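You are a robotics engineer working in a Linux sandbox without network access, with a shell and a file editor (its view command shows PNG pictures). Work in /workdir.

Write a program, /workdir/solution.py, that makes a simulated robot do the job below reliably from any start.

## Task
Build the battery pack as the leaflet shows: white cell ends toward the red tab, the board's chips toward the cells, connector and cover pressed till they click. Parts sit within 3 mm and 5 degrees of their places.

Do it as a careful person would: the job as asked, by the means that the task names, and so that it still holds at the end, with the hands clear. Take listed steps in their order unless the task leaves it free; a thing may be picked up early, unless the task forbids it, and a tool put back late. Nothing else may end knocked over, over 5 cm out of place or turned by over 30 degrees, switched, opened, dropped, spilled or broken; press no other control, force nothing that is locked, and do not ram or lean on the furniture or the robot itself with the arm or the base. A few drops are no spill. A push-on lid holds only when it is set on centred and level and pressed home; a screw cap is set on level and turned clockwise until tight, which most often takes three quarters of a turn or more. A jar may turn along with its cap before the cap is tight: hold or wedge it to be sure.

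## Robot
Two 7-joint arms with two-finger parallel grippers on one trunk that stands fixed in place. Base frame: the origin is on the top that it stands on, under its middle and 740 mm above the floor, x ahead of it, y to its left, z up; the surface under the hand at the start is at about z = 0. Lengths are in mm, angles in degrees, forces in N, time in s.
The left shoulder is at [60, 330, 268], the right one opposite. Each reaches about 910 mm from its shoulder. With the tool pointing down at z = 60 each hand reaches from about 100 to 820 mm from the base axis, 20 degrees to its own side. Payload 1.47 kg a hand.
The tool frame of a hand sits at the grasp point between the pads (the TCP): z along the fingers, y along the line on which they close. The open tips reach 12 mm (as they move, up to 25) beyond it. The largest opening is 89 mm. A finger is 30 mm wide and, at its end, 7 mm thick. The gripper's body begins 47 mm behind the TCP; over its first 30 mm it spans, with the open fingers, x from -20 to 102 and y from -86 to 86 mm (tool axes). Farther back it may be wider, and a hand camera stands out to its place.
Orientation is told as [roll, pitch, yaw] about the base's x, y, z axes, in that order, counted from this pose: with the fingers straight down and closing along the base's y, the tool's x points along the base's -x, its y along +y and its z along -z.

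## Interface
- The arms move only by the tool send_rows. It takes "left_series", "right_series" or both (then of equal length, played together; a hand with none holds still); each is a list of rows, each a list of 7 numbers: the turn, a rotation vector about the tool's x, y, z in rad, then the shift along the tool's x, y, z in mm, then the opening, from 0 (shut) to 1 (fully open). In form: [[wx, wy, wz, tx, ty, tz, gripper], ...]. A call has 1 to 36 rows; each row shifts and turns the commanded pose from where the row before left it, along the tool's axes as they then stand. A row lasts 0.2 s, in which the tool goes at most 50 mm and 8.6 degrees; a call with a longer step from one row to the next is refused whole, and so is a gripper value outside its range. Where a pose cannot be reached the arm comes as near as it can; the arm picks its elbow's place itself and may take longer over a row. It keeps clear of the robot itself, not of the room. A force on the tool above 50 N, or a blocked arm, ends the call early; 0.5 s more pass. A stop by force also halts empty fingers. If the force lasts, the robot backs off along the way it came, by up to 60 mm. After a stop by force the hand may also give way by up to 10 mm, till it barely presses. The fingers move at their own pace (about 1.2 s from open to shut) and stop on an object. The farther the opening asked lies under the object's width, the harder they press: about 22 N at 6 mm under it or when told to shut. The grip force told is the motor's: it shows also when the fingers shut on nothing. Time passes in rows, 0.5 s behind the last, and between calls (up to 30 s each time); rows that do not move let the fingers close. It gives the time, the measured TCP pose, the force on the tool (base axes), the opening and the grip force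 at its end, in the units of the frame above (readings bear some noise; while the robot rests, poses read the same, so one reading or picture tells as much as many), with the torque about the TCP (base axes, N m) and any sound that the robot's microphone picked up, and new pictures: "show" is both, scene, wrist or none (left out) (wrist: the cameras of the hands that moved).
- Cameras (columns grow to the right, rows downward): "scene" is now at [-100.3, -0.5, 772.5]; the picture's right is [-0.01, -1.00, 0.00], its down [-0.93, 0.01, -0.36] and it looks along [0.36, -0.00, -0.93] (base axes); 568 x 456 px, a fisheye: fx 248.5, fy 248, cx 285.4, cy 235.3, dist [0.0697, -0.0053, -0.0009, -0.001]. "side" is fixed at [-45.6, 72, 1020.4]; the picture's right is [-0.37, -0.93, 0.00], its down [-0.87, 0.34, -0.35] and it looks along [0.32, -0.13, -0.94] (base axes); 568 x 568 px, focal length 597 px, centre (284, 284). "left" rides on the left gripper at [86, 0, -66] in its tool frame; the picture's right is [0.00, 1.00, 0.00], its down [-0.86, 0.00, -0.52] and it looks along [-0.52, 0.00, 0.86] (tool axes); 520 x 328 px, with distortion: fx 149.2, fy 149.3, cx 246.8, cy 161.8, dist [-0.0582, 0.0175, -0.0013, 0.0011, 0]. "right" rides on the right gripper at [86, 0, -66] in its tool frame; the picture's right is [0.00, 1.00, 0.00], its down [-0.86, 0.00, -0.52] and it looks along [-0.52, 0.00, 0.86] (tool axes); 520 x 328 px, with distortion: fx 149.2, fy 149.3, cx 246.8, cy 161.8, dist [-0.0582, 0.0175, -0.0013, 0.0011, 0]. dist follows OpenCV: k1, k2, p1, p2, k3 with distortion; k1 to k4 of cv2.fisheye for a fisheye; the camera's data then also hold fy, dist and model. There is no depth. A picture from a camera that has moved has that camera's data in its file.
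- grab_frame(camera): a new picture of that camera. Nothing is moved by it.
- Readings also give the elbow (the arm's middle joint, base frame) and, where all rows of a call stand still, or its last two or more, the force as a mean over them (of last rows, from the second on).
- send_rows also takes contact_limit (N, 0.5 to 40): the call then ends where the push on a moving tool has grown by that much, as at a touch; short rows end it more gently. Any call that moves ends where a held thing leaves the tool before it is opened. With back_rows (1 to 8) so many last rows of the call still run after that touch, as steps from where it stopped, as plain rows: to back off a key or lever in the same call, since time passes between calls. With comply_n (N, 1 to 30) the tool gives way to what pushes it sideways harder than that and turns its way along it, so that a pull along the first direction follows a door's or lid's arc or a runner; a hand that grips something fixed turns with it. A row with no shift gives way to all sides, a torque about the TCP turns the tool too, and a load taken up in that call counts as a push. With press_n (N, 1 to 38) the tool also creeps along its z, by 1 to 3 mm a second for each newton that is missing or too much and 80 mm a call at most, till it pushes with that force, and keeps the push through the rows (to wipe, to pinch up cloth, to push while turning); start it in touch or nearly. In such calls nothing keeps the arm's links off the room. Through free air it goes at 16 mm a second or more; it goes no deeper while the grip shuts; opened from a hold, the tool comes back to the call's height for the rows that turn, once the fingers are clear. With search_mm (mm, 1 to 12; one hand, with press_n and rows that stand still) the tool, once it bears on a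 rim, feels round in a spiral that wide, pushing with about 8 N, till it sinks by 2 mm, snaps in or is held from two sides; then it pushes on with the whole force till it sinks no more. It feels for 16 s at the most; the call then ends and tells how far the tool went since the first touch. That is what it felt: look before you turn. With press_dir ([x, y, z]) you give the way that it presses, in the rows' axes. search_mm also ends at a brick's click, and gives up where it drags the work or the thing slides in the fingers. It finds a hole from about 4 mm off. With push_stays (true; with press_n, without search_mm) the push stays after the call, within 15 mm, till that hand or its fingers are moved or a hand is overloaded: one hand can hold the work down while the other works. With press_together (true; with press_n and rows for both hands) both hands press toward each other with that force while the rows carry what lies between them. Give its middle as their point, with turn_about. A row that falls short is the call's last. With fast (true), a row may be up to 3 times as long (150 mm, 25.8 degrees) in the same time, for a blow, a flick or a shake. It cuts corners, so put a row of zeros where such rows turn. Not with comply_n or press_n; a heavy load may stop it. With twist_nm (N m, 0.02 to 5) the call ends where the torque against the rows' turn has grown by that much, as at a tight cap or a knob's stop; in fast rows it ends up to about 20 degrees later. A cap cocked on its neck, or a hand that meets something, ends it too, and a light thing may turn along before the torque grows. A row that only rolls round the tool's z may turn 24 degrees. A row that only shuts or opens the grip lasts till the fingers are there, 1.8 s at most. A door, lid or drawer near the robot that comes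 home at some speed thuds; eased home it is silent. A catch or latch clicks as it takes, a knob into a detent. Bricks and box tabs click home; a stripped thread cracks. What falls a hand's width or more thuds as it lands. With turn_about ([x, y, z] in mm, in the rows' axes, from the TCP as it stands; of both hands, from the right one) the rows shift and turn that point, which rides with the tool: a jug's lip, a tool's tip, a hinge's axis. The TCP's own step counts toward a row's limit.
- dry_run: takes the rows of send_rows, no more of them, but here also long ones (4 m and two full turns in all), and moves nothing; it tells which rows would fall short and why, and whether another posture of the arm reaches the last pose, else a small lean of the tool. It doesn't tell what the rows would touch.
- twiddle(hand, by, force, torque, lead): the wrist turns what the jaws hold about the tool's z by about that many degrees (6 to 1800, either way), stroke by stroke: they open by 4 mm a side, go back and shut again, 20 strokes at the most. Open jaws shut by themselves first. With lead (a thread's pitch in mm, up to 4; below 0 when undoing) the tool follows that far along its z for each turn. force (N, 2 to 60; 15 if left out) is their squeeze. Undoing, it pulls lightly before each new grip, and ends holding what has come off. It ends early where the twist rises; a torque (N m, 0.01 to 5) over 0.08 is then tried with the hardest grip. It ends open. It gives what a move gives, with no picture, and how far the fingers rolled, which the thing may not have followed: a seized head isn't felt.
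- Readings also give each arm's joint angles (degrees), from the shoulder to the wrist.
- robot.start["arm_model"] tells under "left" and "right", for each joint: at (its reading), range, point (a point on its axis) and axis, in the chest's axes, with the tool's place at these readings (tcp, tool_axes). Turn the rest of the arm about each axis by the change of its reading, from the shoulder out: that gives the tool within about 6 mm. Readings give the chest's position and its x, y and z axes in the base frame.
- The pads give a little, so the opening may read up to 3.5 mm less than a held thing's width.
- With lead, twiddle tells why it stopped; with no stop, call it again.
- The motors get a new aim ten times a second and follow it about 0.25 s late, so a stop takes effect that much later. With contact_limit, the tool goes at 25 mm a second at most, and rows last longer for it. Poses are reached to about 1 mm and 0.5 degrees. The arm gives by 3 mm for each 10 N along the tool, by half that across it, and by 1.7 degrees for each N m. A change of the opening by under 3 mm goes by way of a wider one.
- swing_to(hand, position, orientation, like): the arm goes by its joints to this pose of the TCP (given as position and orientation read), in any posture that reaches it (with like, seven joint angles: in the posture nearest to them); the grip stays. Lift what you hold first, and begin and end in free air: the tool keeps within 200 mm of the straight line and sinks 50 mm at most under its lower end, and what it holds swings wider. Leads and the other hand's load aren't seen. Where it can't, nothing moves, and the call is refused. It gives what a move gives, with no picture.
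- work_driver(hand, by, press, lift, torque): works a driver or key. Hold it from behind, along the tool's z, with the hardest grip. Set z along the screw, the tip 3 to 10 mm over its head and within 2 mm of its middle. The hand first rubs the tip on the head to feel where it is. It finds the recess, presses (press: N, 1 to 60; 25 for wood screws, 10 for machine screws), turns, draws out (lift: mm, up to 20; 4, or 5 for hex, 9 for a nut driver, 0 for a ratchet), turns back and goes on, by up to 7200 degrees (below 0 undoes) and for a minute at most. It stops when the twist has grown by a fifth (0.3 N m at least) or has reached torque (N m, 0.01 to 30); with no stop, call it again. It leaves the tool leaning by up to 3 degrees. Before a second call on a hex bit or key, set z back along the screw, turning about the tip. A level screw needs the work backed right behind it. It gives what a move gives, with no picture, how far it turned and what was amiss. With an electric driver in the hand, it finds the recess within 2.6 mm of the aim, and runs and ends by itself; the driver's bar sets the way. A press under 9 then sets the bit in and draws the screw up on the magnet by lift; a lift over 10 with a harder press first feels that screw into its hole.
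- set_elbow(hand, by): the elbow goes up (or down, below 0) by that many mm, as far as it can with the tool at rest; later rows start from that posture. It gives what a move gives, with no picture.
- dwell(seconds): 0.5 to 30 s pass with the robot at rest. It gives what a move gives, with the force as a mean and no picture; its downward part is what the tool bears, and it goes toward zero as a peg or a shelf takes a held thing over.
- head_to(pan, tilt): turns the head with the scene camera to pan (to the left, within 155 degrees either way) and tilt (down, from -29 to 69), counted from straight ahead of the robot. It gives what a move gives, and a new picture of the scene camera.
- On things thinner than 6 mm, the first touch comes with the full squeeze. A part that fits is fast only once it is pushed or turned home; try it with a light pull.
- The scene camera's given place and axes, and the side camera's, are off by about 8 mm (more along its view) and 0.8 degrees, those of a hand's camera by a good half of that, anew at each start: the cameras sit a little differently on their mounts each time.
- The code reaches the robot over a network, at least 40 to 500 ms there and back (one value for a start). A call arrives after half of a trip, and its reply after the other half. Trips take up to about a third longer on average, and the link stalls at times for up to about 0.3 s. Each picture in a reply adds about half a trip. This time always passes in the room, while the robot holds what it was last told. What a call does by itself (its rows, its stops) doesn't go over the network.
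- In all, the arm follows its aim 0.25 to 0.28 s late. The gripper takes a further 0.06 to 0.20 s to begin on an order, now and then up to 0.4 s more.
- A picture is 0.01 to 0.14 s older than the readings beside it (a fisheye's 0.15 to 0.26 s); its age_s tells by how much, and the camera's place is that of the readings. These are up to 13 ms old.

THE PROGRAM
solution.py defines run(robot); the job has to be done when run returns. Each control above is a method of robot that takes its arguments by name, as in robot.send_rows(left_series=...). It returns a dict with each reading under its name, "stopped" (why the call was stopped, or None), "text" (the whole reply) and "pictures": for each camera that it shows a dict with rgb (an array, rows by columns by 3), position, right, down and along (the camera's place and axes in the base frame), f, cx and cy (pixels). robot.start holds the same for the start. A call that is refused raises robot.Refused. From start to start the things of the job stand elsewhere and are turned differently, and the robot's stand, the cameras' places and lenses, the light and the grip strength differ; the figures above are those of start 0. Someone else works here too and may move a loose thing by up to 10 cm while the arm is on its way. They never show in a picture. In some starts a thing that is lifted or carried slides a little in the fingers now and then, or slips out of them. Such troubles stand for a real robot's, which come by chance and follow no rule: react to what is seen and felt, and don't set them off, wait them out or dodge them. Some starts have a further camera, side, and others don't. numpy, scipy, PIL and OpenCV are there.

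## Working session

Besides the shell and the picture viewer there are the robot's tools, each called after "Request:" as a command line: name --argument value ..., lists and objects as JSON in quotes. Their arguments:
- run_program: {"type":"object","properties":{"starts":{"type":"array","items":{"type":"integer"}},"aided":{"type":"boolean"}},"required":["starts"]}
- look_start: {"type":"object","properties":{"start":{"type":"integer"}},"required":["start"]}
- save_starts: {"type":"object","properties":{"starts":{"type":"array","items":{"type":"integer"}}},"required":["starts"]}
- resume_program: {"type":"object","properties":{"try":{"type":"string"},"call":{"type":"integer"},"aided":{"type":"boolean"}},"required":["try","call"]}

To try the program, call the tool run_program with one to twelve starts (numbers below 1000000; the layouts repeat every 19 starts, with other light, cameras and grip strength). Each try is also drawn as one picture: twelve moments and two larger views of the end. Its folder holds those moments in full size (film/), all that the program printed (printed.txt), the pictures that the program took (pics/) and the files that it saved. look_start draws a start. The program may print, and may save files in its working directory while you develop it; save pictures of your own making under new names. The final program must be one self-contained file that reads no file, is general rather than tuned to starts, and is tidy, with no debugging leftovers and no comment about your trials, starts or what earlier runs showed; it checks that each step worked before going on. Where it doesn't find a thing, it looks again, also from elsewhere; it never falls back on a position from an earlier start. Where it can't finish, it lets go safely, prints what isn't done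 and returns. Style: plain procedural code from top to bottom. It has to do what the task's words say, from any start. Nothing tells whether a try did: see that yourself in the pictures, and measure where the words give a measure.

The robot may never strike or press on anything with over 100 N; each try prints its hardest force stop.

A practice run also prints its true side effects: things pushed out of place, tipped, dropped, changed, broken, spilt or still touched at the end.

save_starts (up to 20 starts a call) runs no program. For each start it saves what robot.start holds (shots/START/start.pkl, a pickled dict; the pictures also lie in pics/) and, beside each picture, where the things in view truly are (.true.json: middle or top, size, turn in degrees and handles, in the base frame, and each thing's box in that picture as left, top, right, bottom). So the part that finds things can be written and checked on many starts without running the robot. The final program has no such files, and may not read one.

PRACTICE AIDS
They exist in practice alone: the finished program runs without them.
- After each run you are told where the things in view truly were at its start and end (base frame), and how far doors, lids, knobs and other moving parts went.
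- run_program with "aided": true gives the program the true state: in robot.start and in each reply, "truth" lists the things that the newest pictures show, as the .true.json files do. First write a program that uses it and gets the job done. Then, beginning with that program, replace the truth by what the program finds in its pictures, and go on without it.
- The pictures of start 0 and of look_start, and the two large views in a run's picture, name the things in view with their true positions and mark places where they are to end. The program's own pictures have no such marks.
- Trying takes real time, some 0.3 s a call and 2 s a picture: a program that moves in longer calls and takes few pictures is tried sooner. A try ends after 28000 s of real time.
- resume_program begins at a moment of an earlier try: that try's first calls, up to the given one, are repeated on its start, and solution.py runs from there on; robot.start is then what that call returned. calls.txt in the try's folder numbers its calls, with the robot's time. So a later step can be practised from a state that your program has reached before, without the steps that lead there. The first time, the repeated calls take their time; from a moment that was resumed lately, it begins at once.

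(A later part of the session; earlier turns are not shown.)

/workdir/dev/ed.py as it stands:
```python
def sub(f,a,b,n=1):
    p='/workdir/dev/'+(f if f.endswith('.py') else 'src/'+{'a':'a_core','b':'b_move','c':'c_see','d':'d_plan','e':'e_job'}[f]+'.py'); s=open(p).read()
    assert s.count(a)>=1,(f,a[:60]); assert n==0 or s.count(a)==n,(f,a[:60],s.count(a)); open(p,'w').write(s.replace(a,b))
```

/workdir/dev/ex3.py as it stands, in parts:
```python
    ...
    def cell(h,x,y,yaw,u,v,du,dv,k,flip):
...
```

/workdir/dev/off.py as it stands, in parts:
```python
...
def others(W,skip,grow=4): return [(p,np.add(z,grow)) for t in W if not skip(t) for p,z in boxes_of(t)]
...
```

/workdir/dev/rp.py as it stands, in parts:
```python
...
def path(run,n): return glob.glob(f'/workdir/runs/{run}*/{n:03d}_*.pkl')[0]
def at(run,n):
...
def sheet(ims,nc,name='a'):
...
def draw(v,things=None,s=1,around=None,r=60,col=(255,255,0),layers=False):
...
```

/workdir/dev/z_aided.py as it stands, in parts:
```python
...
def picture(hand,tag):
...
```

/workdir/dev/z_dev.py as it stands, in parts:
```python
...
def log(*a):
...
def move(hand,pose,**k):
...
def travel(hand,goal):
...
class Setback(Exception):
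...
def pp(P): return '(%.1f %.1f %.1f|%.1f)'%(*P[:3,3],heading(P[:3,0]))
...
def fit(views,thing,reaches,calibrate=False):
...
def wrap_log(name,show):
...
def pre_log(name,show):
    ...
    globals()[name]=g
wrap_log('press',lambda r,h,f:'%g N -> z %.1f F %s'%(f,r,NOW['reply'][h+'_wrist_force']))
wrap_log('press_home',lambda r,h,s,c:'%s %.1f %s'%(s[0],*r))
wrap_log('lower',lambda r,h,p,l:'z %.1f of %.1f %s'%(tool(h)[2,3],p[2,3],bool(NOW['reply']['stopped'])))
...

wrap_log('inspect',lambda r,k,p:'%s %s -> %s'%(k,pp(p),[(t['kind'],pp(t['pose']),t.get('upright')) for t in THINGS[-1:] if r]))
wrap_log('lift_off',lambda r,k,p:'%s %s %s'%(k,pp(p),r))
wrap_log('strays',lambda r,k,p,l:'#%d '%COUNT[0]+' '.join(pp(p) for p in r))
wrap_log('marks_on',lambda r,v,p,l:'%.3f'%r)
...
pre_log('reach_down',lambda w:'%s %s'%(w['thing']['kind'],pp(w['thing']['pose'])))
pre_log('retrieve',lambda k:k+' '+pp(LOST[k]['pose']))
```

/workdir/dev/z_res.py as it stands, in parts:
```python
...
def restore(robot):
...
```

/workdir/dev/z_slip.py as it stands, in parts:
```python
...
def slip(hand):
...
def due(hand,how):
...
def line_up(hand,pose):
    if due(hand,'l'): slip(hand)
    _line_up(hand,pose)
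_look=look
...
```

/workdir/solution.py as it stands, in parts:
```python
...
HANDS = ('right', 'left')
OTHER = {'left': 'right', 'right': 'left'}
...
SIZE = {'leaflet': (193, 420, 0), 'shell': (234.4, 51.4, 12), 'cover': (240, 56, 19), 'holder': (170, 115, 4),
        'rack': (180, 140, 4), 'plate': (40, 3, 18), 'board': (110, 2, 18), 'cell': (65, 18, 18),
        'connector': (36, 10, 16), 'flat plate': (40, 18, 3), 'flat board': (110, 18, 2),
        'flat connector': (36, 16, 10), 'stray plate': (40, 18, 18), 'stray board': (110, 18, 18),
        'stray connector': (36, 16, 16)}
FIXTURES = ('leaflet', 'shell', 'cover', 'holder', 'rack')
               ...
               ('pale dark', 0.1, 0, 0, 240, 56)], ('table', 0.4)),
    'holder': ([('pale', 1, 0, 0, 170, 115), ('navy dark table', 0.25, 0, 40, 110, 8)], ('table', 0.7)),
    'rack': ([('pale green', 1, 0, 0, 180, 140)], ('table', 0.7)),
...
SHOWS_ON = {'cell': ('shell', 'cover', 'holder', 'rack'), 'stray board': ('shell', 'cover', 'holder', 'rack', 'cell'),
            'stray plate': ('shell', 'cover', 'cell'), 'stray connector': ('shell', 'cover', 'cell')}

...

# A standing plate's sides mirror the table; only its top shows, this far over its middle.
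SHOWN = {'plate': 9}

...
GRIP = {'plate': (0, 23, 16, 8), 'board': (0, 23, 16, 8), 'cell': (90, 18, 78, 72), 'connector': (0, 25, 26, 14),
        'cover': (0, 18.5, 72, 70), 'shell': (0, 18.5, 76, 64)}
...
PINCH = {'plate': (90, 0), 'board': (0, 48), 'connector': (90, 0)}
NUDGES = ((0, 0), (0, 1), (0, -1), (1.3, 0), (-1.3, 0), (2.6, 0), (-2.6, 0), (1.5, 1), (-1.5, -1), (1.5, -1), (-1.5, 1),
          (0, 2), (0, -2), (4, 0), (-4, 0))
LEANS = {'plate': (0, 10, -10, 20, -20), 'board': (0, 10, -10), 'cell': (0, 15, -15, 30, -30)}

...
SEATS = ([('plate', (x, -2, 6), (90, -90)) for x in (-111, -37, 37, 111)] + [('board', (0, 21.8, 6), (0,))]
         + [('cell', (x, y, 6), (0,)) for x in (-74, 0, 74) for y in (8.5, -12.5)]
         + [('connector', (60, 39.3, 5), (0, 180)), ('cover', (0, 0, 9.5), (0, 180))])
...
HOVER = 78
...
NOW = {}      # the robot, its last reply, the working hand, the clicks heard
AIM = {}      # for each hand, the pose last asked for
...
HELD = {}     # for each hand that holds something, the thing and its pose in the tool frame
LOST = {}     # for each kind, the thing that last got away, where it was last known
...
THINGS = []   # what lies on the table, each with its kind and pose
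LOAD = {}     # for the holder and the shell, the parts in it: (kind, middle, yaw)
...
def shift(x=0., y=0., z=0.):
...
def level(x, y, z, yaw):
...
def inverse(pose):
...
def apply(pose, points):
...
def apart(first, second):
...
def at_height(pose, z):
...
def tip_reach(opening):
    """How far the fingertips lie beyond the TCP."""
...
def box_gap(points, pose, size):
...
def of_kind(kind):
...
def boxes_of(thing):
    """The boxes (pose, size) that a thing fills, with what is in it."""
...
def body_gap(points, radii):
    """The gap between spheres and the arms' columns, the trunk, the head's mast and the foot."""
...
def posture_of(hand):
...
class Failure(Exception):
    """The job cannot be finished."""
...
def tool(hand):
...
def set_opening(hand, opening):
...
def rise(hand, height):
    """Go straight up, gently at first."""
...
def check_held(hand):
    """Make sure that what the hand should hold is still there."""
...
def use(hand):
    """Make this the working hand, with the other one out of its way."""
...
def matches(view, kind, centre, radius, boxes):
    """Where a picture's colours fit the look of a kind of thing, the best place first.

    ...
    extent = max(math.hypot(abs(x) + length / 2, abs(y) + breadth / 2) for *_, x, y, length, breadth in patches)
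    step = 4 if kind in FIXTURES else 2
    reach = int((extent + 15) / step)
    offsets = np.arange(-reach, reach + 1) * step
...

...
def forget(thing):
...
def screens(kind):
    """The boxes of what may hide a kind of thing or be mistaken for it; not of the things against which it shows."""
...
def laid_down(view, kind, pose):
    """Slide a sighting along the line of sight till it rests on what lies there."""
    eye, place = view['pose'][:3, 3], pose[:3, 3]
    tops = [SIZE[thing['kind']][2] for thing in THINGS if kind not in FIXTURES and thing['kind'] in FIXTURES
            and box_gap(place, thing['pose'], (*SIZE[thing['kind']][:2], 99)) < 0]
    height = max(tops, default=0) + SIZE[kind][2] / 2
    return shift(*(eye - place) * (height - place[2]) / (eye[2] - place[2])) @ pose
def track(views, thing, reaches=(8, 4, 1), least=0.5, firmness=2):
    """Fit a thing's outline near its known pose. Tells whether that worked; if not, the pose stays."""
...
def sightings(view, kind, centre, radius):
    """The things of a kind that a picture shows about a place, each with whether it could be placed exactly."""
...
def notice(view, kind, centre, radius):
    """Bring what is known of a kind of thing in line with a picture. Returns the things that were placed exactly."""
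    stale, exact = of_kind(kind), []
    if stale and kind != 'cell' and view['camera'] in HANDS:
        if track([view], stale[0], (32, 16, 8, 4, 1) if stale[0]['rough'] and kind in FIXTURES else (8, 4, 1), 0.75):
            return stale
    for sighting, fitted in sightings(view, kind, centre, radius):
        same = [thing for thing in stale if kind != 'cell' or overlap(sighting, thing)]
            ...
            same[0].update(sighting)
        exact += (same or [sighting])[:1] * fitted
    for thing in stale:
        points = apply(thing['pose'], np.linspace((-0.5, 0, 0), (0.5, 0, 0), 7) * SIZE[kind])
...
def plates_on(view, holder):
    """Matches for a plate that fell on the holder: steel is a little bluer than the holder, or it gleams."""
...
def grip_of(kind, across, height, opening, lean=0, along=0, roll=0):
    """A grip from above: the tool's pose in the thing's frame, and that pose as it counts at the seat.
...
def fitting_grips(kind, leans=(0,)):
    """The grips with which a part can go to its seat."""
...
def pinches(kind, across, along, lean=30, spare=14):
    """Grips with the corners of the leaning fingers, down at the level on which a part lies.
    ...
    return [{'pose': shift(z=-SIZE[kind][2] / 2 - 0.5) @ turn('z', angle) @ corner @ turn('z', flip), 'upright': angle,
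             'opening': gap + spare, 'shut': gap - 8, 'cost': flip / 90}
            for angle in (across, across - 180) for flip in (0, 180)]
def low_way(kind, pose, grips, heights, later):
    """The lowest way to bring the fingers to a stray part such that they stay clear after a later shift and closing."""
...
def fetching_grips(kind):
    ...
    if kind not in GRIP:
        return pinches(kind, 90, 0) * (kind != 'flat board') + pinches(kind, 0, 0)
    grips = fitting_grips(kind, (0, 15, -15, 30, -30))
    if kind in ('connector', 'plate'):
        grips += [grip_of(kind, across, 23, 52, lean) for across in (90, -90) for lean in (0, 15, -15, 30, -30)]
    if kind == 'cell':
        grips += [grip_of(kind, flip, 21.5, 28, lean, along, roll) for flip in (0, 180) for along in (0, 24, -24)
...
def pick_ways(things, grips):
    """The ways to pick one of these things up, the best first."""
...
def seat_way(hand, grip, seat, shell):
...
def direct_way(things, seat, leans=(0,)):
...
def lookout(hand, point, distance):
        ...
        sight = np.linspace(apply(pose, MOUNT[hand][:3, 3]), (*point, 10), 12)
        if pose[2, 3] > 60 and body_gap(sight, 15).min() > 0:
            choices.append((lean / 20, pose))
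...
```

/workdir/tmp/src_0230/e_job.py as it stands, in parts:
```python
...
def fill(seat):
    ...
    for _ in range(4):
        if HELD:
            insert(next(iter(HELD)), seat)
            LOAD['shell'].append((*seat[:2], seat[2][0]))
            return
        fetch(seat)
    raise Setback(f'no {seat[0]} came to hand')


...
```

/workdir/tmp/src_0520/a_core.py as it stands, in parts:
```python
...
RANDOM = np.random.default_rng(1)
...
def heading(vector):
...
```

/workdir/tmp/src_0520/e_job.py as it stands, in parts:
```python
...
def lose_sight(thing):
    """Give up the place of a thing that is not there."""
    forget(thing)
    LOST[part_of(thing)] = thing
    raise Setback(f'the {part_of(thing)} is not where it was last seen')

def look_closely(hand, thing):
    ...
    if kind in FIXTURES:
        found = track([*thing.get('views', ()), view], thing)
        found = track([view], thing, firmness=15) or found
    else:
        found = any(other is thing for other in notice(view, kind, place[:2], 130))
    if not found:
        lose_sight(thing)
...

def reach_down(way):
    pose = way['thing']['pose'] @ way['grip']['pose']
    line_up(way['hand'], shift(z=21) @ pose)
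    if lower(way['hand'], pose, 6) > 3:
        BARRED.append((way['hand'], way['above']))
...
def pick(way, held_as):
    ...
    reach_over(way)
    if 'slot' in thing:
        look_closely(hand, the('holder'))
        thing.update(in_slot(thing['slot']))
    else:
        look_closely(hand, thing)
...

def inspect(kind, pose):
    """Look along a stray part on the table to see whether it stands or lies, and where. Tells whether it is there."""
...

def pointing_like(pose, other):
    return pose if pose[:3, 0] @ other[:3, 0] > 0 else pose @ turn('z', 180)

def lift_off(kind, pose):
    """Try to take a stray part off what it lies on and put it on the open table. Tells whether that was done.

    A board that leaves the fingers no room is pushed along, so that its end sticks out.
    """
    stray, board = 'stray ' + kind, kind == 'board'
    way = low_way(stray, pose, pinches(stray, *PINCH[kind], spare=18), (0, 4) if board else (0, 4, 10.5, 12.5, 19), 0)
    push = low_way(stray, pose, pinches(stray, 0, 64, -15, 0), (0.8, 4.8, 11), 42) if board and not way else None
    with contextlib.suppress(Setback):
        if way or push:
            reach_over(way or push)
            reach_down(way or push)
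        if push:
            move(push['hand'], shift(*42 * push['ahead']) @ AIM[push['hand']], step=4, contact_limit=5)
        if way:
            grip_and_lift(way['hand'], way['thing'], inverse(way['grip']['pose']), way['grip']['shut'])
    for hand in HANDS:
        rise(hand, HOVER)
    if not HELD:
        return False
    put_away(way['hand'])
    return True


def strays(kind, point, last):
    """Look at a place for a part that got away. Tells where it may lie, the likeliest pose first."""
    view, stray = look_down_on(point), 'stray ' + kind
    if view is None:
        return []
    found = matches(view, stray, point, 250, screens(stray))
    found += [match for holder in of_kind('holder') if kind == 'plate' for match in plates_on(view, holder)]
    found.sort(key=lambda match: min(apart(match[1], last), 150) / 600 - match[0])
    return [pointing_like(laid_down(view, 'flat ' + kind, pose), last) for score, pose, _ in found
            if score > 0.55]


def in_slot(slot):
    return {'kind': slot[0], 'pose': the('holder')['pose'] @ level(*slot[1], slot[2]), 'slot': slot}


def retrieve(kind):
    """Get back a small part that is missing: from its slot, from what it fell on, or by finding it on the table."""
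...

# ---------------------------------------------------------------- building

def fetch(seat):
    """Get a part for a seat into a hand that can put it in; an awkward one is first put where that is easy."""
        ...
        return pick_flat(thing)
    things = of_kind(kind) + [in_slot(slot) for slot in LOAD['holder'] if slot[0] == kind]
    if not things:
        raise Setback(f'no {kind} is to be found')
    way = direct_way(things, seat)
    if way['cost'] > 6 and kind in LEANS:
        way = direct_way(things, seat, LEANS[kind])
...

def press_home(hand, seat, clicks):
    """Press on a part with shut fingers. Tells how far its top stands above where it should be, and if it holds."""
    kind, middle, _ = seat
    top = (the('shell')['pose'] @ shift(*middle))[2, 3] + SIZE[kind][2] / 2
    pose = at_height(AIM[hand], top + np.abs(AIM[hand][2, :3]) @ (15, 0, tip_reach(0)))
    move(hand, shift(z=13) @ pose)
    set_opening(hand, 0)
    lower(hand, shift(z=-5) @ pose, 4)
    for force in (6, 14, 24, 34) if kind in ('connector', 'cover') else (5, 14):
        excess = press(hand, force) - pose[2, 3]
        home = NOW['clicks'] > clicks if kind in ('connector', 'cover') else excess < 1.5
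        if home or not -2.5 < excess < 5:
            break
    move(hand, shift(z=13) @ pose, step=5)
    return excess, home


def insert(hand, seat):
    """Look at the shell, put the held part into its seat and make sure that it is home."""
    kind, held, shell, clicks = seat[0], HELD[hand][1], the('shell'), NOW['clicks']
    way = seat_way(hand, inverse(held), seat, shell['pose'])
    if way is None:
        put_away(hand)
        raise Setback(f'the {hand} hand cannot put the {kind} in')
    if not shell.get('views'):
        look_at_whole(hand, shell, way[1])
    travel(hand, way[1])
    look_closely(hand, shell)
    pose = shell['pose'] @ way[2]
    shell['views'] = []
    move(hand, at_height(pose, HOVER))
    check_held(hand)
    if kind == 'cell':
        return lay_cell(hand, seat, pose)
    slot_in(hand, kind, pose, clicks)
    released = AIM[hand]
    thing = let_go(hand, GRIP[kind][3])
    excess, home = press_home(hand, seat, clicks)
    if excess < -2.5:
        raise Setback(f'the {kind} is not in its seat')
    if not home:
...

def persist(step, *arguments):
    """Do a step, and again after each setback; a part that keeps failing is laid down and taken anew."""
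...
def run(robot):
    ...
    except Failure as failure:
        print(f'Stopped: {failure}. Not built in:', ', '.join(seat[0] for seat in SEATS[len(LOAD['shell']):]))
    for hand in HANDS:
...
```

```bash
cd /workdir/dev; cat > e1.py <<'E'
from ed import sub
# --- A
sub('e','''        found = track([*thing.get('views', ()), view], thing)
        found = track([view], thing, firmness=15) or found
    else:
        found = any(other is thing for other in notice(view, kind, place[:2], 130))
''','''        found = track([*thing.get('views', ()), view], thing) or track([view], thing, firmness=15)
    else:
        notice(view, kind, place[:2], 130)
        found = any(other is thing for other in THINGS) and not thing['rough']
''')
sub('c','''    """Bring what is known of a kind of thing in line with a picture. Returns the things that were placed exactly."""
    stale, exact = of_kind(kind), []
''','''    """Bring what is known of a kind of thing in line with a picture."""
    stale = of_kind(kind)
''')
sub('c',"            return stale\n","            return\n")
sub('c',"        exact += (same or [sighting])[:1] * fitted\n","")
sub('c',"            forget(thing)\n    return exact\n","            forget(thing)\n")
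sub('d',"body_gap(sight, 15).min() > 0","body_gap(sight, np.linspace(25, 0, 12)).min() > 0")
sub('d','''    grips = fitting_grips(kind, (0, 15, -15, 30, -30))
    if kind in ('connector', 'plate'):
        grips += [grip_of(kind, across, 23, 52, lean) for across in (90, -90) for lean in (0, 15, -15, 30, -30)]
''','''    leans = (0, 15, -15, 30, -30)
    grips = fitting_grips(kind, leans)
    if kind in ('connector', 'plate'):
        grips += [grip_of(kind, across, 23, opening, lean) for lean in (*leans, 45, -45, 55, -55)
                  for across, opening in ((0, 26), (180, 26), (90, 52), (-90, 52))]
''')
sub('d',"        return pinches(kind, 90, 0) * (kind != 'flat board') + pinches(kind, 0, 0)\n",
 "        ways = (0,) if kind == 'flat board' else (90, 0)\n        return [grip for lean in (30, 55) for across in ways for grip in pinches(kind, across, 0, lean)]\n")
sub('d',"'cost': flip / 90}","'cost': flip / 90 + max(lean - 30, 0) / 8}")
sub('e','''    reach_down(way)
    grip_and_lift(hand, thing, inverse(grip[held_as]), grip.get('shut', 0))
''','''    reach_down(way)
    x, _, z = (inverse(tool(hand)) @ thing['pose'] @ grip['pose'])[:3, 3]
    grip_and_lift(hand, thing, shift(x, 0, z) @ inverse(grip[held_as]), grip.get('shut', 0))
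''')
sub('a','''NUDGES = ((0, 0), (0, 1), (0, -1), (1.3, 0), (-1.3, 0), (2.6, 0), (-2.6, 0), (1.5, 1), (-1.5, -1), (1.5, -1), (-1.5, 1),
          (0, 2), (0, -2), (4, 0), (-4, 0))
''','''
# Where a part is tried, in the tool's frame, when it rides on a rim; and how far the hand may lean with it.
NUDGES = ((0, 0), (-1.3, 0), (0, 1), (0, -1), (1.3, 0), (-1.3, 1), (-1.3, -1), (1.3, 1), (1.3, -1), (-2.6, 0), (2.6, 0),
          (0, 2), (0, -2), (-4, 0), (4, 0))
''')
# --- slots in holder or shell
sub('e','''    if 'slot' in thing:
        look_closely(hand, the('holder'))
        thing.update(in_slot(thing['slot']))
''','''    if 'slot' in thing:
        look_closely(hand, the(thing['fixture']))
        thing.update(in_slot(thing['slot'], thing['fixture']))
''')
sub('e','''def in_slot(slot):
    return {'kind': slot[0], 'pose': the('holder')['pose'] @ level(*slot[1], slot[2]), 'slot': slot}
''','''def in_slot(slot, fixture='holder'):
    return {'kind': slot[0], 'pose': the(fixture)['pose'] @ level(*slot[1], slot[2]), 'slot': slot, 'fixture': fixture}
''')
a=open('src/e_job.py').read()
i,j=a.index('def inspect('),a.index('def pointing_like')
a=a[:i]+'''def inspect(kind, pose, overview):
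    """Look along a stray part on the table to see whether it stands or lies, and where. Tells whether it is there."""
    view = look_from(pose, (0, 180)) or look_from(pose, (45, 135, 225, 315)) or overview
    found = [(fit([view], thing, (2, 1))[0][0], thing) for stance in ('flat ' + kind, kind)
             for thing, fitted in sightings(view, stance, pose[:2, 3], 30) if fitted]
    share, thing = max(found, key=lambda pair: pair[0], default=(0, None))
    if share > 0.7:
        thing['pose'] = pointing_like(thing['pose'], pose)
        thing['upright'] = top_side(view, thing)
        THINGS.append(thing)
    return share > 0.7


'''+a[j:]
i,j=a.index('def lift_off('),a.index('def in_slot')
a=a[:i]+'''def lift_off(kind, pose):
    """Try to take a stray part off what it lies on and put it on the open table. Tells whether that was done.

    A board that leaves the fingers no room is pushed along, so that its end sticks out.
    """
    stray, board = 'stray ' + kind, kind == 'board'
    grips = pinches(stray, *PINCH.get(kind, (0, 0)), spare=18)
    if kind == 'cover':
        grips = [grip for along in (0, 70, -70) for grip in pinches(stray, 0, along, spare=28)]
    way = low_way(stray, pose, grips, (0, 4) if board else (0, 4, 10.5, 12.5, 19, 21.5), 0)
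    push = low_way(stray, pose, pinches(stray, 0, 64, -15, 0), (0.8, 4.8, 11), 42) if board and not way else None
    with contextlib.suppress(Setback):
        if way or push:
            reach_over(way or push)
            reach_down(way or push)
        if push:
            move(push['hand'], shift(*42 * push['ahead']) @ AIM[push['hand']], step=4, contact_limit=5)
        if way:
            grip_and_lift(way['hand'], way['thing'], inverse(way['grip']['pose']), way['grip']['shut'])
    for hand in HANDS:
        rise(hand, HOVER)
    if not HELD:
        return False
    put_away(way['hand'])
    return True


def strays(view, kind, point, last):
    """Where a part that got away may lie in a view of a point, the likeliest pose first."""
    stray, lying = 'stray ' + kind, 'stray cover' if kind == 'cover' else 'flat ' + kind
    found = matches(view, stray, point, 250, screens(stray))
    found += [match for holder in of_kind('holder') if kind == 'plate' for match in plates_on(view, holder)]
    found.sort(key=lambda match: min(apart(match[1], last), 150) / 600 - match[0])
    return [pointing_like(laid_down(view, lying, pose), last) for score, pose, _ in found if score > 0.55]


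def rests_on(kinds, pose, size=(0, 0, 0)):
    """Whether something of this size and pose lies on a thing of one of these kinds, in whole or in part."""
    points = apply(at_height(pose, 0), np.linspace((-0.5, 0, 0), (0.5, 0, 0), 9) * size)
    return any(box_gap(points, *boxes_of(thing)[0]).min() < max(size[1] / 2, 8)
               for thing in THINGS if thing['kind'] in kinds)


'''+a[j:]
i,j=a.index('def retrieve('),a.index('# ---------------------------------------------------------------- building')
a=a[:i]+'''def retrieve(seat):
    """Get back a small part that is missing: from its slot or seat, from what it fell on, or from the table."""
    kind, lost = seat[0], LOST[seat[0]]
    last, homes = lost['pose'], [in_slot(lost['slot'], lost['fixture'])] if 'slot' in lost else []
    over_seat = in_slot((kind, np.add(seat[1], (0, 0, 4)), seat[2][0]), 'shell')
    near = [home for home in [*homes, over_seat] if math.dist(home['pose'][:2, 3], last[:2, 3]) < 20]
    for count, aside, places in ((2, 0, near), (2, 4, near), (12, 0, []), (4, -4, homes), (12, 7, [over_seat])):
        for way in pick_ways(places, fitting_grips(kind))[:1]:
            with contextlib.suppress(Setback):
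                pick(way, 'seated')
                return put_away(way['hand']) if kind == 'plate' else None
            rise(way['hand'], HOVER)
        for point in places_to_look(last)[:count]:
            view = look_down_on(point)
            for pose in strays(view, kind, point, last)[:2] if view else ():
                if not rests_on(FIXTURES, pose) and inspect(kind, pose, view) or lift_off(kind, pose @ shift(y=aside)):
                    return None
        for place, side in itertools.product(places, (13, -13) if kind == 'plate' else ()):
            if lift_off(kind, place['pose'] @ shift(y=side)):
                return None
    raise Failure(f'the {kind} that got away cannot be had back')


def free_cover():
    """Take the cover off what it fell on, if it lies on something."""
    last = LOST['cover']['pose']
    view = look_down_on(last[:2, 3])
    for pose in strays(view, 'cover', last[:2, 3], last)[:1] if view else ():
        if rests_on(SHOWS_ON['stray cover'], pose, SIZE['cover']):
            lift_off('cover', pose)


def feel_for_cell():
    """Pinch along the top of the filled bays, where a cell that fell does not show against the others."""
    for x in sorted({x for kind, (x, _, _), _ in LOAD['shell'] if kind == 'cell'}, reverse=True):
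        if any(lift_off('cell', the('shell')['pose'] @ shift(x + along, -2)) for along in (-12, 25)):
            return


'''+a[j:]
i,j=a.index('def fetch('),a.index('    way = direct_way(things, seat)\n')
a=a[:i]+'''def is_filled(seat):
    return any(part[:2] == seat[:2] for part in LOAD['shell'])


def come_over(hand, seat, way):
    """Bring the hand over a seat and look at the shell. Tells the tool's pose at the seat."""
    shell = the('shell')
    if not shell.get('views'):
        look_at_whole(hand, shell, way[1])
    travel(hand, way[1])
    look_closely(hand, shell)
    shell['views'] = []
    move(hand, at_height(shell['pose'] @ way[2], HOVER))
    check_held(hand)
    return shell['pose'] @ way[2]


def settle(cell):
    """Press on a cell that fell into a free bay the right way round. Tells whether it is home there."""
    shell, local = the('shell')['pose'], inverse(the('shell')['pose']) @ cell['pose']
    bays = [seat for seat in SEATS if seat[0] == 'cell' and math.dist(seat[1][:2], local[:2, 3]) < 7 < 7.2 * local[0, 0]]
    for seat, hand in itertools.product(bays, (NOW['hand'], OTHER[NOW['hand']])):
        way = seat_way(hand, fitting_grips('cell')[0]['pose'], seat, shell)
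        if way and not is_filled(seat):
            use(hand)
            come_over(hand, seat, way)
            home = press_home(hand, seat, NOW['clicks'])[1]
            rise(hand, HOVER)
            if home:
                forget(cell)
                LOAD['shell'].append((*seat[:2], 0))
            return home
    return False


def account_for(seat):
    """Make sure that it is known where all parts of a seat's kind are."""
    kind = seat[0]
    if kind in PINCH and kind in LOST:
        return retrieve(seat)
    if kind == 'cover' and kind in LOST:
        free_cover()
    search([kind])
    if kind == 'cell' and missing(kind) > 0:
        feel_for_cell()
        search([kind])
    return None


def fetch(seat):
    """Get a part for a seat into a hand that can put it in; an awkward one is first put where that is easy."""
    kind = seat[0]
    if kind != 'cover' and not the('shell').get('views'):
        look_at_whole(NOW['hand'], the('shell'), posture_of(NOW['hand']))
    if not LOAD['shell'] and make_room():
        return
    if missing(kind, exact=False) > 0:
        account_for(seat)
    fallen = [cell for cell in of_kind('cell') if kind == 'cell' and rests_on(['shell'], cell['pose'])]
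    if HELD or any(settle(cell) for cell in fallen):
        return
    for thing in of_kind('flat ' + kind):
        return pick_flat(thing)
    things = fallen or of_kind(kind) + [in_slot(slot) for slot in LOAD['holder'] if slot[0] == kind]
    if not things:
        raise Setback(f'no {kind} is to be found')
'''+a[j:]
i,j=a.index('def press_home('),a.index('def persist(')
a=a[:i]+'''def press_home(hand, seat, clicks):
    """Press on a part with shut fingers.

    Tells how far its top stands above where it should be, whether it is home, and on which side along the tool's x
    it stands higher.
    """
    kind, middle, _ = seat
    top = (the('shell')['pose'] @ shift(*middle))[2, 3] + SIZE[kind][2] / 2
    pose = at_height(AIM[hand], top + np.abs(AIM[hand][2, :3]) @ (15, 0, tip_reach(0)))
    move(hand, shift(z=13) @ pose)
    set_opening(hand, 0)
    lower(hand, shift(z=-5) @ pose, 4)
    for force in (6, 14, 24, 34) if kind in ('connector', 'cover') else (5, 14):
        excess = press(hand, force) - pose[2, 3]
        home = NOW['clicks'] > clicks if kind in ('connector', 'cover') else abs(excess + 0.5) < 2
        if home or not -2.5 < excess < 5:
            break
    side = np.sign(pose[:3, 1] @ NOW['reply'][hand + '_moment'])
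    move(hand, shift(z=13) @ pose, step=5)
    return excess, home, side


def insert(hand, seat):
    """Put the held part into its seat and make sure that it is home; one that stays high is taken out again."""
    kind, held, clicks = seat[0], HELD[hand][1], NOW['clicks']
    way = seat_way(hand, inverse(held), seat, the('shell')['pose'])
    if way is None:
        put_away(hand)
        raise Setback(f'the {hand} hand cannot put the {kind} in')
    pose = come_over(hand, seat, way)
    if kind == 'cell':
        return lay_cell(hand, seat, pose)
    slot_in(hand, kind, pose, clicks)
    thing = let_go(hand, GRIP[kind][3])
    excess, home, side = press_home(hand, seat, clicks)
    if excess < -2.5:
        raise Setback(f'the {kind} is not in its seat')
    if not home:
        set_opening(hand, GRIP[kind][3] + 3)
        lower(hand, at_height(AIM[hand], pose[2, 3] + max(excess, 3.5)), 6)
        grip_and_lift(hand, thing, shift(x=1.3 * side) @ held)
        raise Setback(f'the {kind} did not go home')
    return rise(hand, HOVER)


def fill(seat):
    """Fill one seat."""
    for _ in range(8):
        hand = next(iter(HELD), None)
        if is_filled(seat):
            return
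        if hand is None:
            fetch(seat)
        elif HELD[hand][0]['kind'] == seat[0]:
            insert(hand, seat)
            LOAD['shell'].append((*seat[:2], seat[2][0]))
        else:
            put_away(hand)
    raise Setback(f'no {seat[0]} came to hand')


'''+a[j:]
open('src/e_job.py','w').write(a)
sub('e',"""', '.join(seat[0] for seat in SEATS[len(LOAD['shell']):]))""","""', '.join(seat[0] for seat in SEATS if not is_filled(seat)))""")
sub('a',"""        'stray connector': (36, 16, 16)}""","""        'stray connector': (36, 16, 16), 'stray cell': (65, 18, 18), 'stray cover': (240, 56, 19)}""")
sub('a',"""    'holder': ([('pale', 1""","""    'stray cover': ([('dark', 0.4, 85, 0, 55, 44), ('dark', 0.4, -85, 0, 55, 44), ('pale', 0.5, 0, 0, 100, 32),
                     ('dark', 0.1, 0, 23, 200, 6), ('dark', 0.1, 0, -23, 200, 6)], ('table', 0)),
    'holder': ([('pale', 1""")
sub('a',"""'stray connector': ('shell', 'cover', 'cell')}""","""'stray connector': ('shell', 'cover', 'cell'),
            'stray cover': ('shell', 'holder', 'rack')}""")
sub('a',"""# A standing plate's sides mirror the table; only its top shows, this far over its middle.
SHOWN = {'plate': 9}""","""# Of these only the top is looked for, this far over the middle; a standing plate's sides mirror the table.
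SHOWN = {'plate': 9, 'stray cover': 9.5}""")
sub('c',"    step = 4 if kind in FIXTURES else 2\n","    step = 4 if extent > 70 else 2\n")
sub('c','''    """Slide a sighting along the line of sight till it rests on what lies there."""
    eye, place = view['pose'][:3, 3], pose[:3, 3]
    tops = [SIZE[thing['kind']][2] for thing in THINGS if kind not in FIXTURES and thing['kind'] in FIXTURES
            and box_gap(place, thing['pose'], (*SIZE[thing['kind']][:2], 99)) < 0]
''','''    """Slide a sighting along the line of sight till it rests on what lies there; a cell sinks into the shell."""
    eye, place = view['pose'][:3, 3], pose[:3, 3]
    tops = [7 if (kind, thing['kind']) == ('cell', 'shell') else SIZE[thing['kind']][2] for thing in THINGS
            if kind not in FIXTURES and thing['kind'] in FIXTURES
            and box_gap(place, thing['pose'], (*SIZE[thing['kind']][:2], 99)) < 0]
''')
sub('z_dev.py',"lambda r,h,s,c:'%s %.1f %s'%(s[0],*r)","lambda r,h,s,c:'%s %.1f %s %d'%(s[0],*r)")
sub('z_dev.py',"'%g N -> z %.1f F %s'%(f,r,NOW['reply'][h+'_wrist_force'])","'%g N -> z %.1f F %s M %s'%(f,r,NOW['reply'][h+'_wrist_force'],(np.array(NOW['reply'][h+'_moment'])@tool(h)[:3,:3]).round(2).tolist())")
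sub('z_dev.py',"wrap_log('inspect',lambda r,k,p:","wrap_log('settle',lambda r,c:'%s %s'%(pp(c['pose']),r))\nwrap_log('inspect',lambda r,k,p,o:")
sub('z_dev.py',"wrap_log('strays',lambda r,k,p,l:","wrap_log('strays',lambda r,v,k,p,l:")
sub('z_dev.py',"pre_log('retrieve',lambda k:k+' '+pp(LOST[k]['pose']))","pre_log('retrieve',lambda s:s[0]+' '+pp(LOST[s[0]]['pose']))")
E
python3 e1.py && cat mk.sh && ./mk.sh src/*.py z_dev.py && python3 -c "import sys; sys.path.insert(0,'/workdir'); import ast; ast.parse(open('/workdir/solution.py').read())"; python3 mkres.py 029_start112 52; grep -n "stray cover\|kind'\] == 'cover'" src/*.py
```

```text
#!/bin/bash
cd /workdir/dev; cat "$@" > ../solution.py; python3 -m pyflakes ../solution.py 2>/dev/null | grep -v redefinition | head
['216'] 345.2
src/a_core.py:29:        'stray connector': (36, 16, 16), 'stray cell': (65, 18, 18), 'stray cover': (240, 56, 19)}
src/a_core.py:42:    'stray cover': ([('dark', 0.4, 85, 0, 55, 44), ('dark', 0.4, -85, 0, 55, 44), ('pale', 0.5, 0, 0, 100, 32),
src/a_core.py:60:            'stray cover': ('shell', 'holder', 'rack')}
src/a_core.py:66:SHOWN = {'plate': 9, 'stray cover': 9.5}
src/e_job.py:160:    if way['thing']['kind'] == 'cover':
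src/e_job.py:375:    stray, lying = 'stray ' + kind, 'stray cover' if kind == 'cover' else 'flat ' + kind
src/e_job.py:421:        if rests_on(SHOWS_ON['stray cover'], pose, SIZE['cover']):
```

```bash
cd /workdir/dev; python3 - <<'E'
from ed import sub
sub('z_slip.py',"""    if due(hand,'l'): slip(hand)
""","""    d=due(hand,'l')
    if d:
        S=the('shell')['pose']; move(hand,shift(*S[:3,:3]@(*d[1][:2],0))@AIM[hand]@turn('z',d[1][2])); slip(hand); check_held(hand)
""")
sub('e',"""    bays = [seat for seat in SEATS if seat[0] == 'cell' and math.dist(seat[1][:2], local[:2, 3]) < 7 < 7.2 * local[0, 0]]
""","""    bays = [seat for seat in SEATS if seat[0] == 'cell' and math.dist(seat[1][:2], local[:2, 3]) < 7]
""")
sub('e',"        if way and not is_filled(seat):\n","        if way and not is_filled(seat) and abs(heading(local[:3, 0])) < 10:\n")
E
cat > ex15.py <<'E'

SEED=2; JOLT=1; SPIN=2
PLAN={5:('l',(0,0,0)),6:('l',(20,10,50)),7:('l',(-10,-8,15)),8:('l',(-70,10,0)),9:('l',(-30,-25,80)),10:('l',(-100,10,-20)),11:('l',(0,-8,0)),12:('l',(0,6,0))}
_pick=pick; ONCE=[]
def pick(way,a):
    _pick(way,a)
    if way['thing']['kind']=='board' and not ONCE:
        ONCE.append(1); t,p=HELD[way['hand']]; HELD[way['hand']]=t,shift(x=-2)@p
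def run(robot):
    restore(robot)
    for seat in SEATS:
        try: persist(fill,seat)
        except Failure as f: log('FAILURE',f); break
    for h in HANDS: rise(h,HOVER); park(h)
E
./mk.sh src/*.py z_dev.py z_res.py z_truth.py ex15.py z_slip.py
```

```text
(no output)
```

Request:
resume_program --try "029_start112" --call 216 --aided true

```text
start 112: the program ran to its end; ended at 631 s after 168 calls; force stops 0; side effects: none; picture: runs/030_start112/film.png
truly, at the start (base frame, mm): battery shell middle [323.0, 15.0, 6.0], turned -91.0 degrees; battery cell middle [72.0, 131.0, 9.0], turned -35.0 degrees; battery cell middle [110.0, 419.0, 9.0], turned 177.0 degrees; battery cell middle [537.0, 372.0, 9.0], turned -2.0 degrees; battery cell middle [116.0, 68.0, 9.0], turned 11.0 degrees; battery cell middle [222.0, 74.0, 9.0], turned -86.0 degrees; battery cell middle [455.0, 349.0, 9.0], turned 58.0 degrees; contact plate middle [235.0, -164.0, 13.0], turned -119.0 degrees; contact plate middle [215.0, -199.0, 13.0], turned -119.0 degrees; contact plate middle [196.0, -234.0, 13.0], turned -119.0 degrees; contact plate middle [177.0, -269.0, 13.0], turned -119.0 degrees; protection board middle [263.0, -248.0, 13.0], turned -119.0 degrees; connector block middle [149.0, -50.0, 8.0], turned -156.0 degrees; battery cover middle [410.0, 36.0, 10.0], turned -89.0 degrees; leaflet middle [565.0, 51.0, 133.0], turned -90.0 degrees; ribbed cell holder middle [320.0, 302.0, 4.0], turned -90.0 degrees
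truly, at the end (base frame, mm): battery shell middle [322.0, 46.0, 6.0], turned -92.0 degrees; battery cell middle [72.0, 131.0, 9.0], turned -35.0 degrees; battery cell middle [110.0, 419.0, 9.0], turned 177.0 degrees; battery cell middle [324.0, 128.0, 12.0], turned -92.0 degrees; battery cell middle [310.0, 62.0, 23.0], turned -120.0 degrees; battery cell middle [259.0, 121.0, 15.0], turned 166.0 degrees; battery cell middle [302.0, 129.0, 12.0], turned -92.0 degrees; contact plate middle [308.0, 18.0, 12.0], turned -92.0 degrees; contact plate middle [311.0, 93.0, 12.0], turned 88.0 degrees; contact plate middle [313.0, 165.0, 12.0], turned -92.0 degrees; contact plate middle [306.0, -56.0, 12.0], turned -92.0 degrees; protection board middle [333.0, 54.0, 12.0], turned -92.0 degrees; connector block middle [149.0, -50.0, 8.0], turned -156.0 degrees; battery cover middle [410.0, 36.0, 10.0], turned -89.0 degrees
```

```bash
cd /workdir/dev; python3 lg2.py 030_start112 0 9999 "fit #|lower|heard|swing off|reach_down" | cut -c1-190 | head -70; cat /workdir/runs/030_start112/printed.txt | tail -5
```

```text
346.8 fill DONE 4 plate
350.3 pick board left cost 0.0 grip 0.0 (263.3 -247.3 13.0|-118.9) [71 37 -0 91 0 52 -48]
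370.1 press 6 N -> z 44.2 F [0.6, 0.2, 6.4] M [-0.0, -0.0, 0.0]
374.6 press 6 N -> z 41.2 F [-1.0, 4.7, 4.9] M [-0.0, 0.2, 0.0]
379.4 press 6 N -> z 39.8 F [-2.1, 1.9, 6.3] M [-0.0, 0.2, -0.0]
386.2 press 5 N -> z 50.7 F [0.2, 0.1, 6.1] M [-0.0, 0.0, -0.0]
387.2 press_home board 5.3 False 1
393.4 SETBACK the board did not go home #3
407.2 press 6 N -> z 36.7 F [-2.3, -1.0, 4.7] M [-0.0, -0.2, -0.0]
414.2 press 5 N -> z 45.0 F [-0.4, 1.5, 4.1] M [-0.0, -0.0, 0.0]
415.6 press_home board -0.5 True -1
416.4 fill DONE 5 board
419.9 pick cell left cost 0.0 grip 0.0 (535.9 371.7 9.0|-0.7) [-5 14 0 126 -0 40 84]
449.3 SLIP cell (321.2 128.9 77.8|-2.2)
449.3 SETBACK the cell slipped from the hand #9
451.3 TRUE #10 cell [324.0, 128.0, 12.0] yaw -92.0 tilt 2 [3.0, 22.0]
453.9 search {} ce(116,68) ce(218,74) ce(72,130) ce(111,419) ce(454,347) ce(324,129)
465.7 press 5 N -> z 45.3 F [-0.9, 1.3, 5.8] M [0.0, 0.0, -0.0]
467.1 press_home cell -0.1 True 1
467.8 settle (322.0 128.7 16.0|-91.9) True
467.8 fill DONE 6 cell
471.3 pick cell left cost 0.3 grip 0.0 (218.3 73.5 9.0|-87.0) [58 -16 0 162 -0 34 61]
494.4 move err 0.9 d 22 [40 -13 -0 159 -0 34 38] [46 -9 -4 155 -1 34 -10]
498.4 SLIP cell (311.7 109.3 76.8|-52.2)
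498.4 SETBACK the cell slipped from the hand #16
501.2 TRUE #17 cell [259.0, 121.0, 15.0] yaw 167.0 tilt 168 [0.0, 31.0]
503.8 search {} ce(115,69) ce(72,130) ce(111,419) ce(454,347) ce(253,122)
503.8 pick cell left cost 0.6 grip 0.0 (454.3 346.8 9.0|57.4) [-2 1 -0 144 0 35 145]
532.1 TRUE #22 cell [259.0, 121.0, 15.0] yaw 166.0 tilt 168 [0.0, 31.0]
532.1 TRUE #22 cell [302.0, 129.0, 12.0] yaw -92.0 tilt 0 [3.0, 21.0]
532.1 fill DONE 7 cell
534.3 pick cell left cost 3.2 grip 0.0 (115.5 68.6 9.0|11.3) [78 -24 0 168 0 36 -1]
554.5 move err 0.5 d 13 [51 -2 -4 147 -0 35 -135] [51 -4 -5 149 -1 34 -150]
558.8 SLIP cell (315.4 65.6 78.0|163.0)
558.8 SETBACK the cell slipped from the hand #26
560.8 TRUE #27 cell [310.0, 62.0, 23.0] yaw -120.0 tilt 32 [3.0, 42.0]
563.3 search {} ce(72,131) ce(111,419) ce(258,123) ce(311,61)
563.3 settle (311.2 60.7 16.0|-124.1) False
563.3 SETBACK the cell is not where it was last seen #28
567.8 search {} ce(72,131) ce(111,419) ce(258,123) ce(311,61)
567.8 settle (311.4 60.8 16.0|-124.7) False
567.8 SETBACK the cell is not where it was last seen #29
571.2 search {} ce(72,131) ce(111,419) ce(258,123) ce(311,61)
571.2 settle (311.3 60.9 16.0|-124.5) False
571.2 SETBACK the cell is not where it was last seen #30
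574.5 search {} ce(72,131) ce(111,419) ce(258,123) ce(311,61)
574.5 settle (311.4 60.7 16.0|-124.6) False
574.5 SETBACK the cell is not where it was last seen #31
577.6 search {} ce(72,131) ce(111,419) ce(258,123) ce(311,61)
577.6 settle (311.4 60.9 16.0|-124.2) False
577.6 SETBACK the cell is not where it was last seen #32
581.1 search {} ce(72,131) ce(111,419) ce(258,123) ce(311,61)
581.1 settle (311.3 60.8 16.0|-124.5) False
581.1 SETBACK the cell is not where it was last seen #33
584.5 search {} ce(72,131) ce(111,419) ce(258,123) ce(311,61)
584.5 settle (311.5 60.8 16.0|-124.3) False
584.5 SETBACK the cell is not where it was last seen #34
587.8 search {} ce(72,131) ce(111,419) ce(258,123) ce(311,61)
587.8 settle (311.3 60.8 16.0|-124.4) False
587.8 SETBACK the cell is not where it was last seen #35
591.4 search {} ce(72,131) ce(111,419) ce(258,123) ce(312,61)
591.4 settle (311.5 60.7 16.0|-124.4) False
591.4 SETBACK the cell is not where it was last seen #36
595.1 search {} ce(72,131) ce(111,419) ce(258,123) ce(311,61)
595.1 settle (311.4 60.8 16.0|-124.5) False
595.1 SETBACK the cell is not where it was last seen #37
598.6 search {} ce(72,131) ce(111,419) ce(258,123) ce(311,61)
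598.6 settle (311.3 60.8 16.0|-124.6) False
598.6 SETBACK the cell is not where it was last seen #38
602.0 search {} ce(72,131) ce(111,419) ce(258,123) ce(311,61)
```

```bash
cd /workdir/dev; export OMP_NUM_THREADS=1; cat > ex20.py <<'E'
from rp import *
ims=[]
for n in (17,18,27,28):
    v=at('030_start112',n); ims.append(draw(v,things=[],s=6,around=(300,90,10),r=50))
sheet(ims,2)
E
python3 ex20.py; grep "fit #2[78] cell\|fit #1[78] cell" /workdir/runs/030_start112/log.txt | cut -c1-150
```

```text
 503.8     fit #18 cell (252.9 121.8 9.0|165.1) d (-0.1 0.5 0.0|-2.9) [83] 10
 503.8     fit #18 cell (454.3 346.8 9.0|57.4) d (-7.8 -1.5 0.0|-2.6) [90] 16
 503.8     fit #18 cell (465.4 364.0 9.0|56.3) d (-9.1 8.1 0.0|32.3) [61] 0
 560.8     fit #27 cell (251.6 125.0 9.0|171.3) d (-0.7 -0.6 0.0|2.2) [56] 0
 563.3     fit #28 cell (258.0 123.0 9.0|169.3) d (0.1 -0.9 0.0|1.3) [100] 12
 563.3     fit #28 cell (311.2 60.7 16.0|-124.1) d (-0.3 -0.3 0.0|-4.1) [85] 12
 563.3     fit #28 cell (326.7 94.5 16.0|73.9) d (-0.6 -1.9 0.0|-10.1) [24] 1
 563.3     fit #28 cell (293.9 114.3 16.0|-11.2) d (-0.2 1.5 0.0|0.8) [72] 0
 563.3     fit #28 cell (291.3 114.9 16.0|-10.8) d (-2.4 -13.7 0.0|-34.8) [74] 0
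```

View /workdir/tmp/a.png

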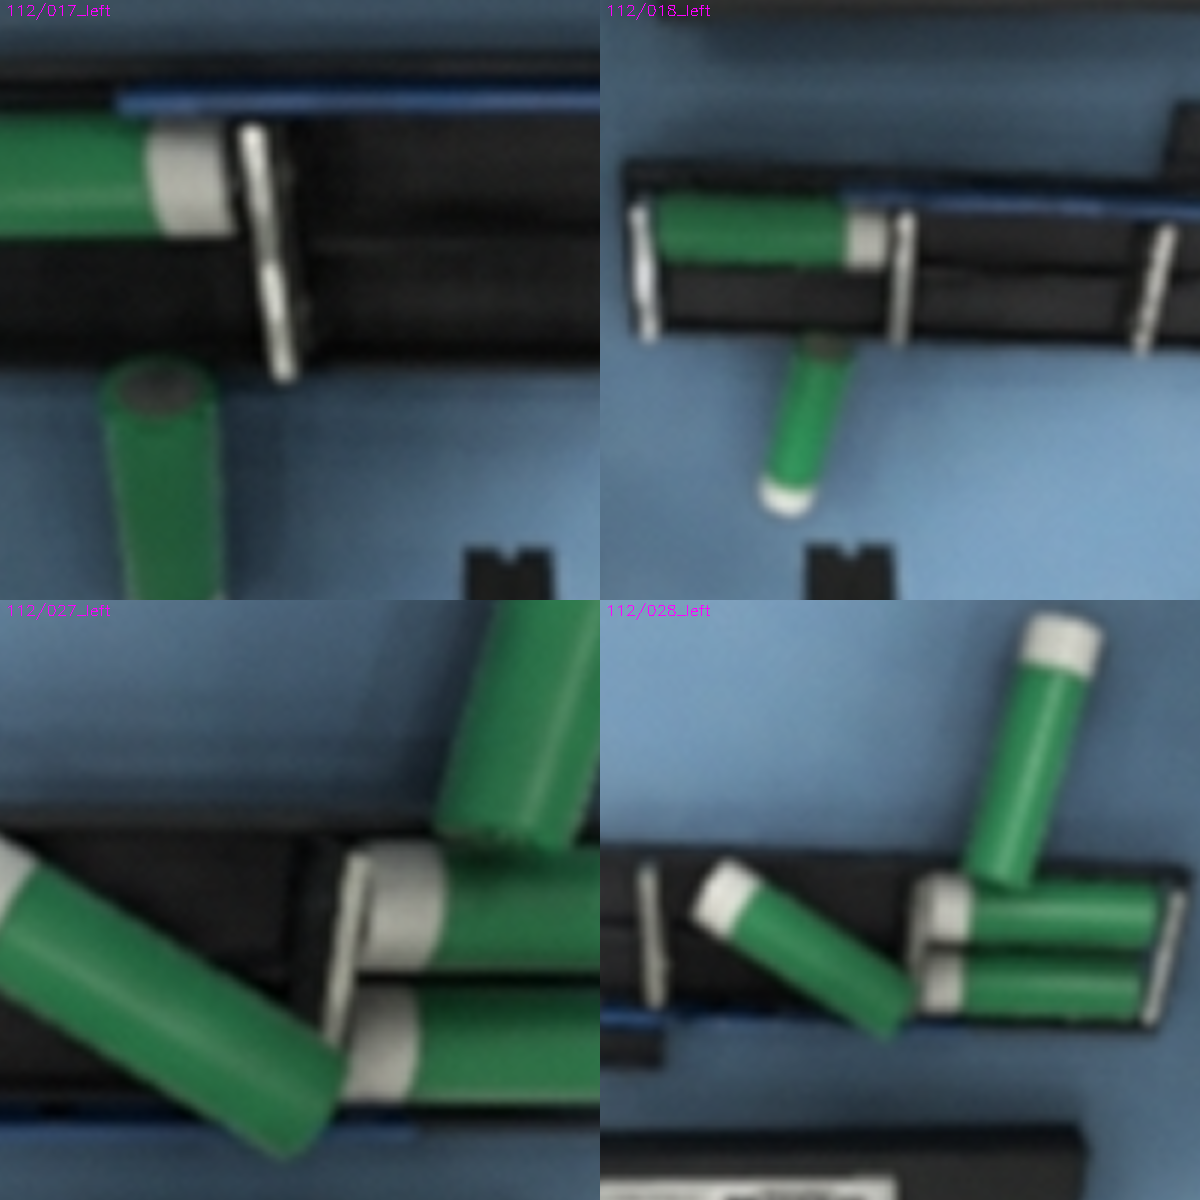

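```bash
cd /workdir/dev; python3 - <<'E'
from ed import sub
sub('e',"""    fallen = [cell for cell in of_kind('cell') if kind == 'cell' and rests_on(['shell'], cell['pose'])]
    if HELD or any(settle(cell) for cell in fallen):
        return
""","""    if HELD:
        return
    for cell in of_kind('cell'):
        if rests_on(['shell'], cell['pose']):
            forget(cell)
            return settle(cell['pose']) or lift_off('cell', cell['pose'] @ shift(*RANDOM.uniform(-2, 2, 2)))
""")
sub('e',"things = fallen or of_kind(kind)","things = of_kind(kind)")
sub('e',"def settle(cell):","def settle(pose):")
sub('e',"inverse(the('shell')['pose']) @ cell['pose']","inverse(the('shell')['pose']) @ pose")
sub('e',"                forget(cell)\n                LOAD","                LOAD")
sub('e',"""    grips = pinches(stray, *PINCH.get(kind, (0, 0)), spare=18)
    if kind == 'cover':
        grips = [grip for along in (0, 70, -70) for grip in pinches(stray, 0, along, spare=28)]
""","""    places = [PINCH[kind]] if kind in PINCH else [(0, share * SIZE[kind][0]) for share in (0, 0.28, -0.28)]
    grips = [grip for place in places for grip in pinches(stray, *place, spare=28 if kind == 'cover' else 18)]
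""")
sub('d',"'cost': flip / 90 + max(lean - 30, 0) / 8}","'cost': flip / 90 + max(lean - 30, 0) / 8 + abs(along) / 10}")
sub('z_dev.py',"lambda r,c:'%s %s'%(pp(c['pose']),r)","lambda r,c:'%s %s'%(pp(c),r)")
sub('ex15.py',"PLAN={5:('l',(0,0,0)),6:('l',(20,10,50)),7:('l',(-10,-8,15)),","PLAN={")
sub('ex15.py',"    restore(robot)\n","    restore(robot); LOST['cell']={'kind':'cell','pose':tool('left')}\n")
E
python3 mkres.py 030_start112 27; ./mk.sh src/*.py z_dev.py z_res.py z_truth.py ex15.py z_slip.py
```

```text
['362'] 560.8
```

Request:
resume_program --try "030_start112" --call 362 --aided true

```text
start 112: the program ran to its end; ended at 908 s after 299 calls; force stops 0; side effects: none; picture: runs/031_start112/film.png
truly, at the start (base frame, mm): battery shell middle [323.0, 15.0, 6.0], turned -91.0 degrees; battery cell middle [72.0, 131.0, 9.0], turned -35.0 degrees; battery cell middle [110.0, 419.0, 9.0], turned 177.0 degrees; battery cell middle [537.0, 372.0, 9.0], turned -2.0 degrees; battery cell middle [116.0, 68.0, 9.0], turned 11.0 degrees; battery cell middle [222.0, 74.0, 9.0], turned -86.0 degrees; battery cell middle [455.0, 349.0, 9.0], turned 58.0 degrees; contact plate middle [235.0, -164.0, 13.0], turned -119.0 degrees; contact plate middle [215.0, -199.0, 13.0], turned -119.0 degrees; contact plate middle [196.0, -234.0, 13.0], turned -119.0 degrees; contact plate middle [177.0, -269.0, 13.0], turned -119.0 degrees; protection board middle [263.0, -248.0, 13.0], turned -119.0 degrees; connector block middle [149.0, -50.0, 8.0], turned -156.0 degrees; battery cover middle [410.0, 36.0, 10.0], turned -89.0 degrees; leaflet middle [565.0, 51.0, 133.0], turned -90.0 degrees; ribbed cell holder middle [320.0, 302.0,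 4.0], turned -90.0 degrees
truly, at the end (base frame, mm): battery shell middle [322.0, 46.0, 6.0], turned -92.0 degrees; battery cell middle [72.0, 131.0, 9.0], turned -35.0 degrees; battery cell middle [110.0, 419.0, 9.0], turned 177.0 degrees; battery cell middle [322.0, 129.0, 12.0], turned -92.0 degrees; battery cell middle [239.0, 59.0, 9.0], turned -92.0 degrees; battery cell middle [249.0, 169.0, 9.0], turned -152.0 degrees; battery cell middle [300.0, 128.0, 12.0], turned -92.0 degrees; contact plate middle [307.0, 18.0, 12.0], turned -92.0 degrees; contact plate middle [311.0, 92.0, 12.0], turned 88.0 degrees; contact plate middle [312.0, 165.0, 12.0], turned -92.0 degrees; contact plate middle [306.0, -56.0, 12.0], turned -92.0 degrees; protection board middle [333.0, 50.0, 17.0], turned -92.0 degrees; connector block middle [149.0, -50.0, 8.0], turned -156.0 degrees; battery cover middle [410.0, 36.0, 10.0], turned -89.0 degrees
```

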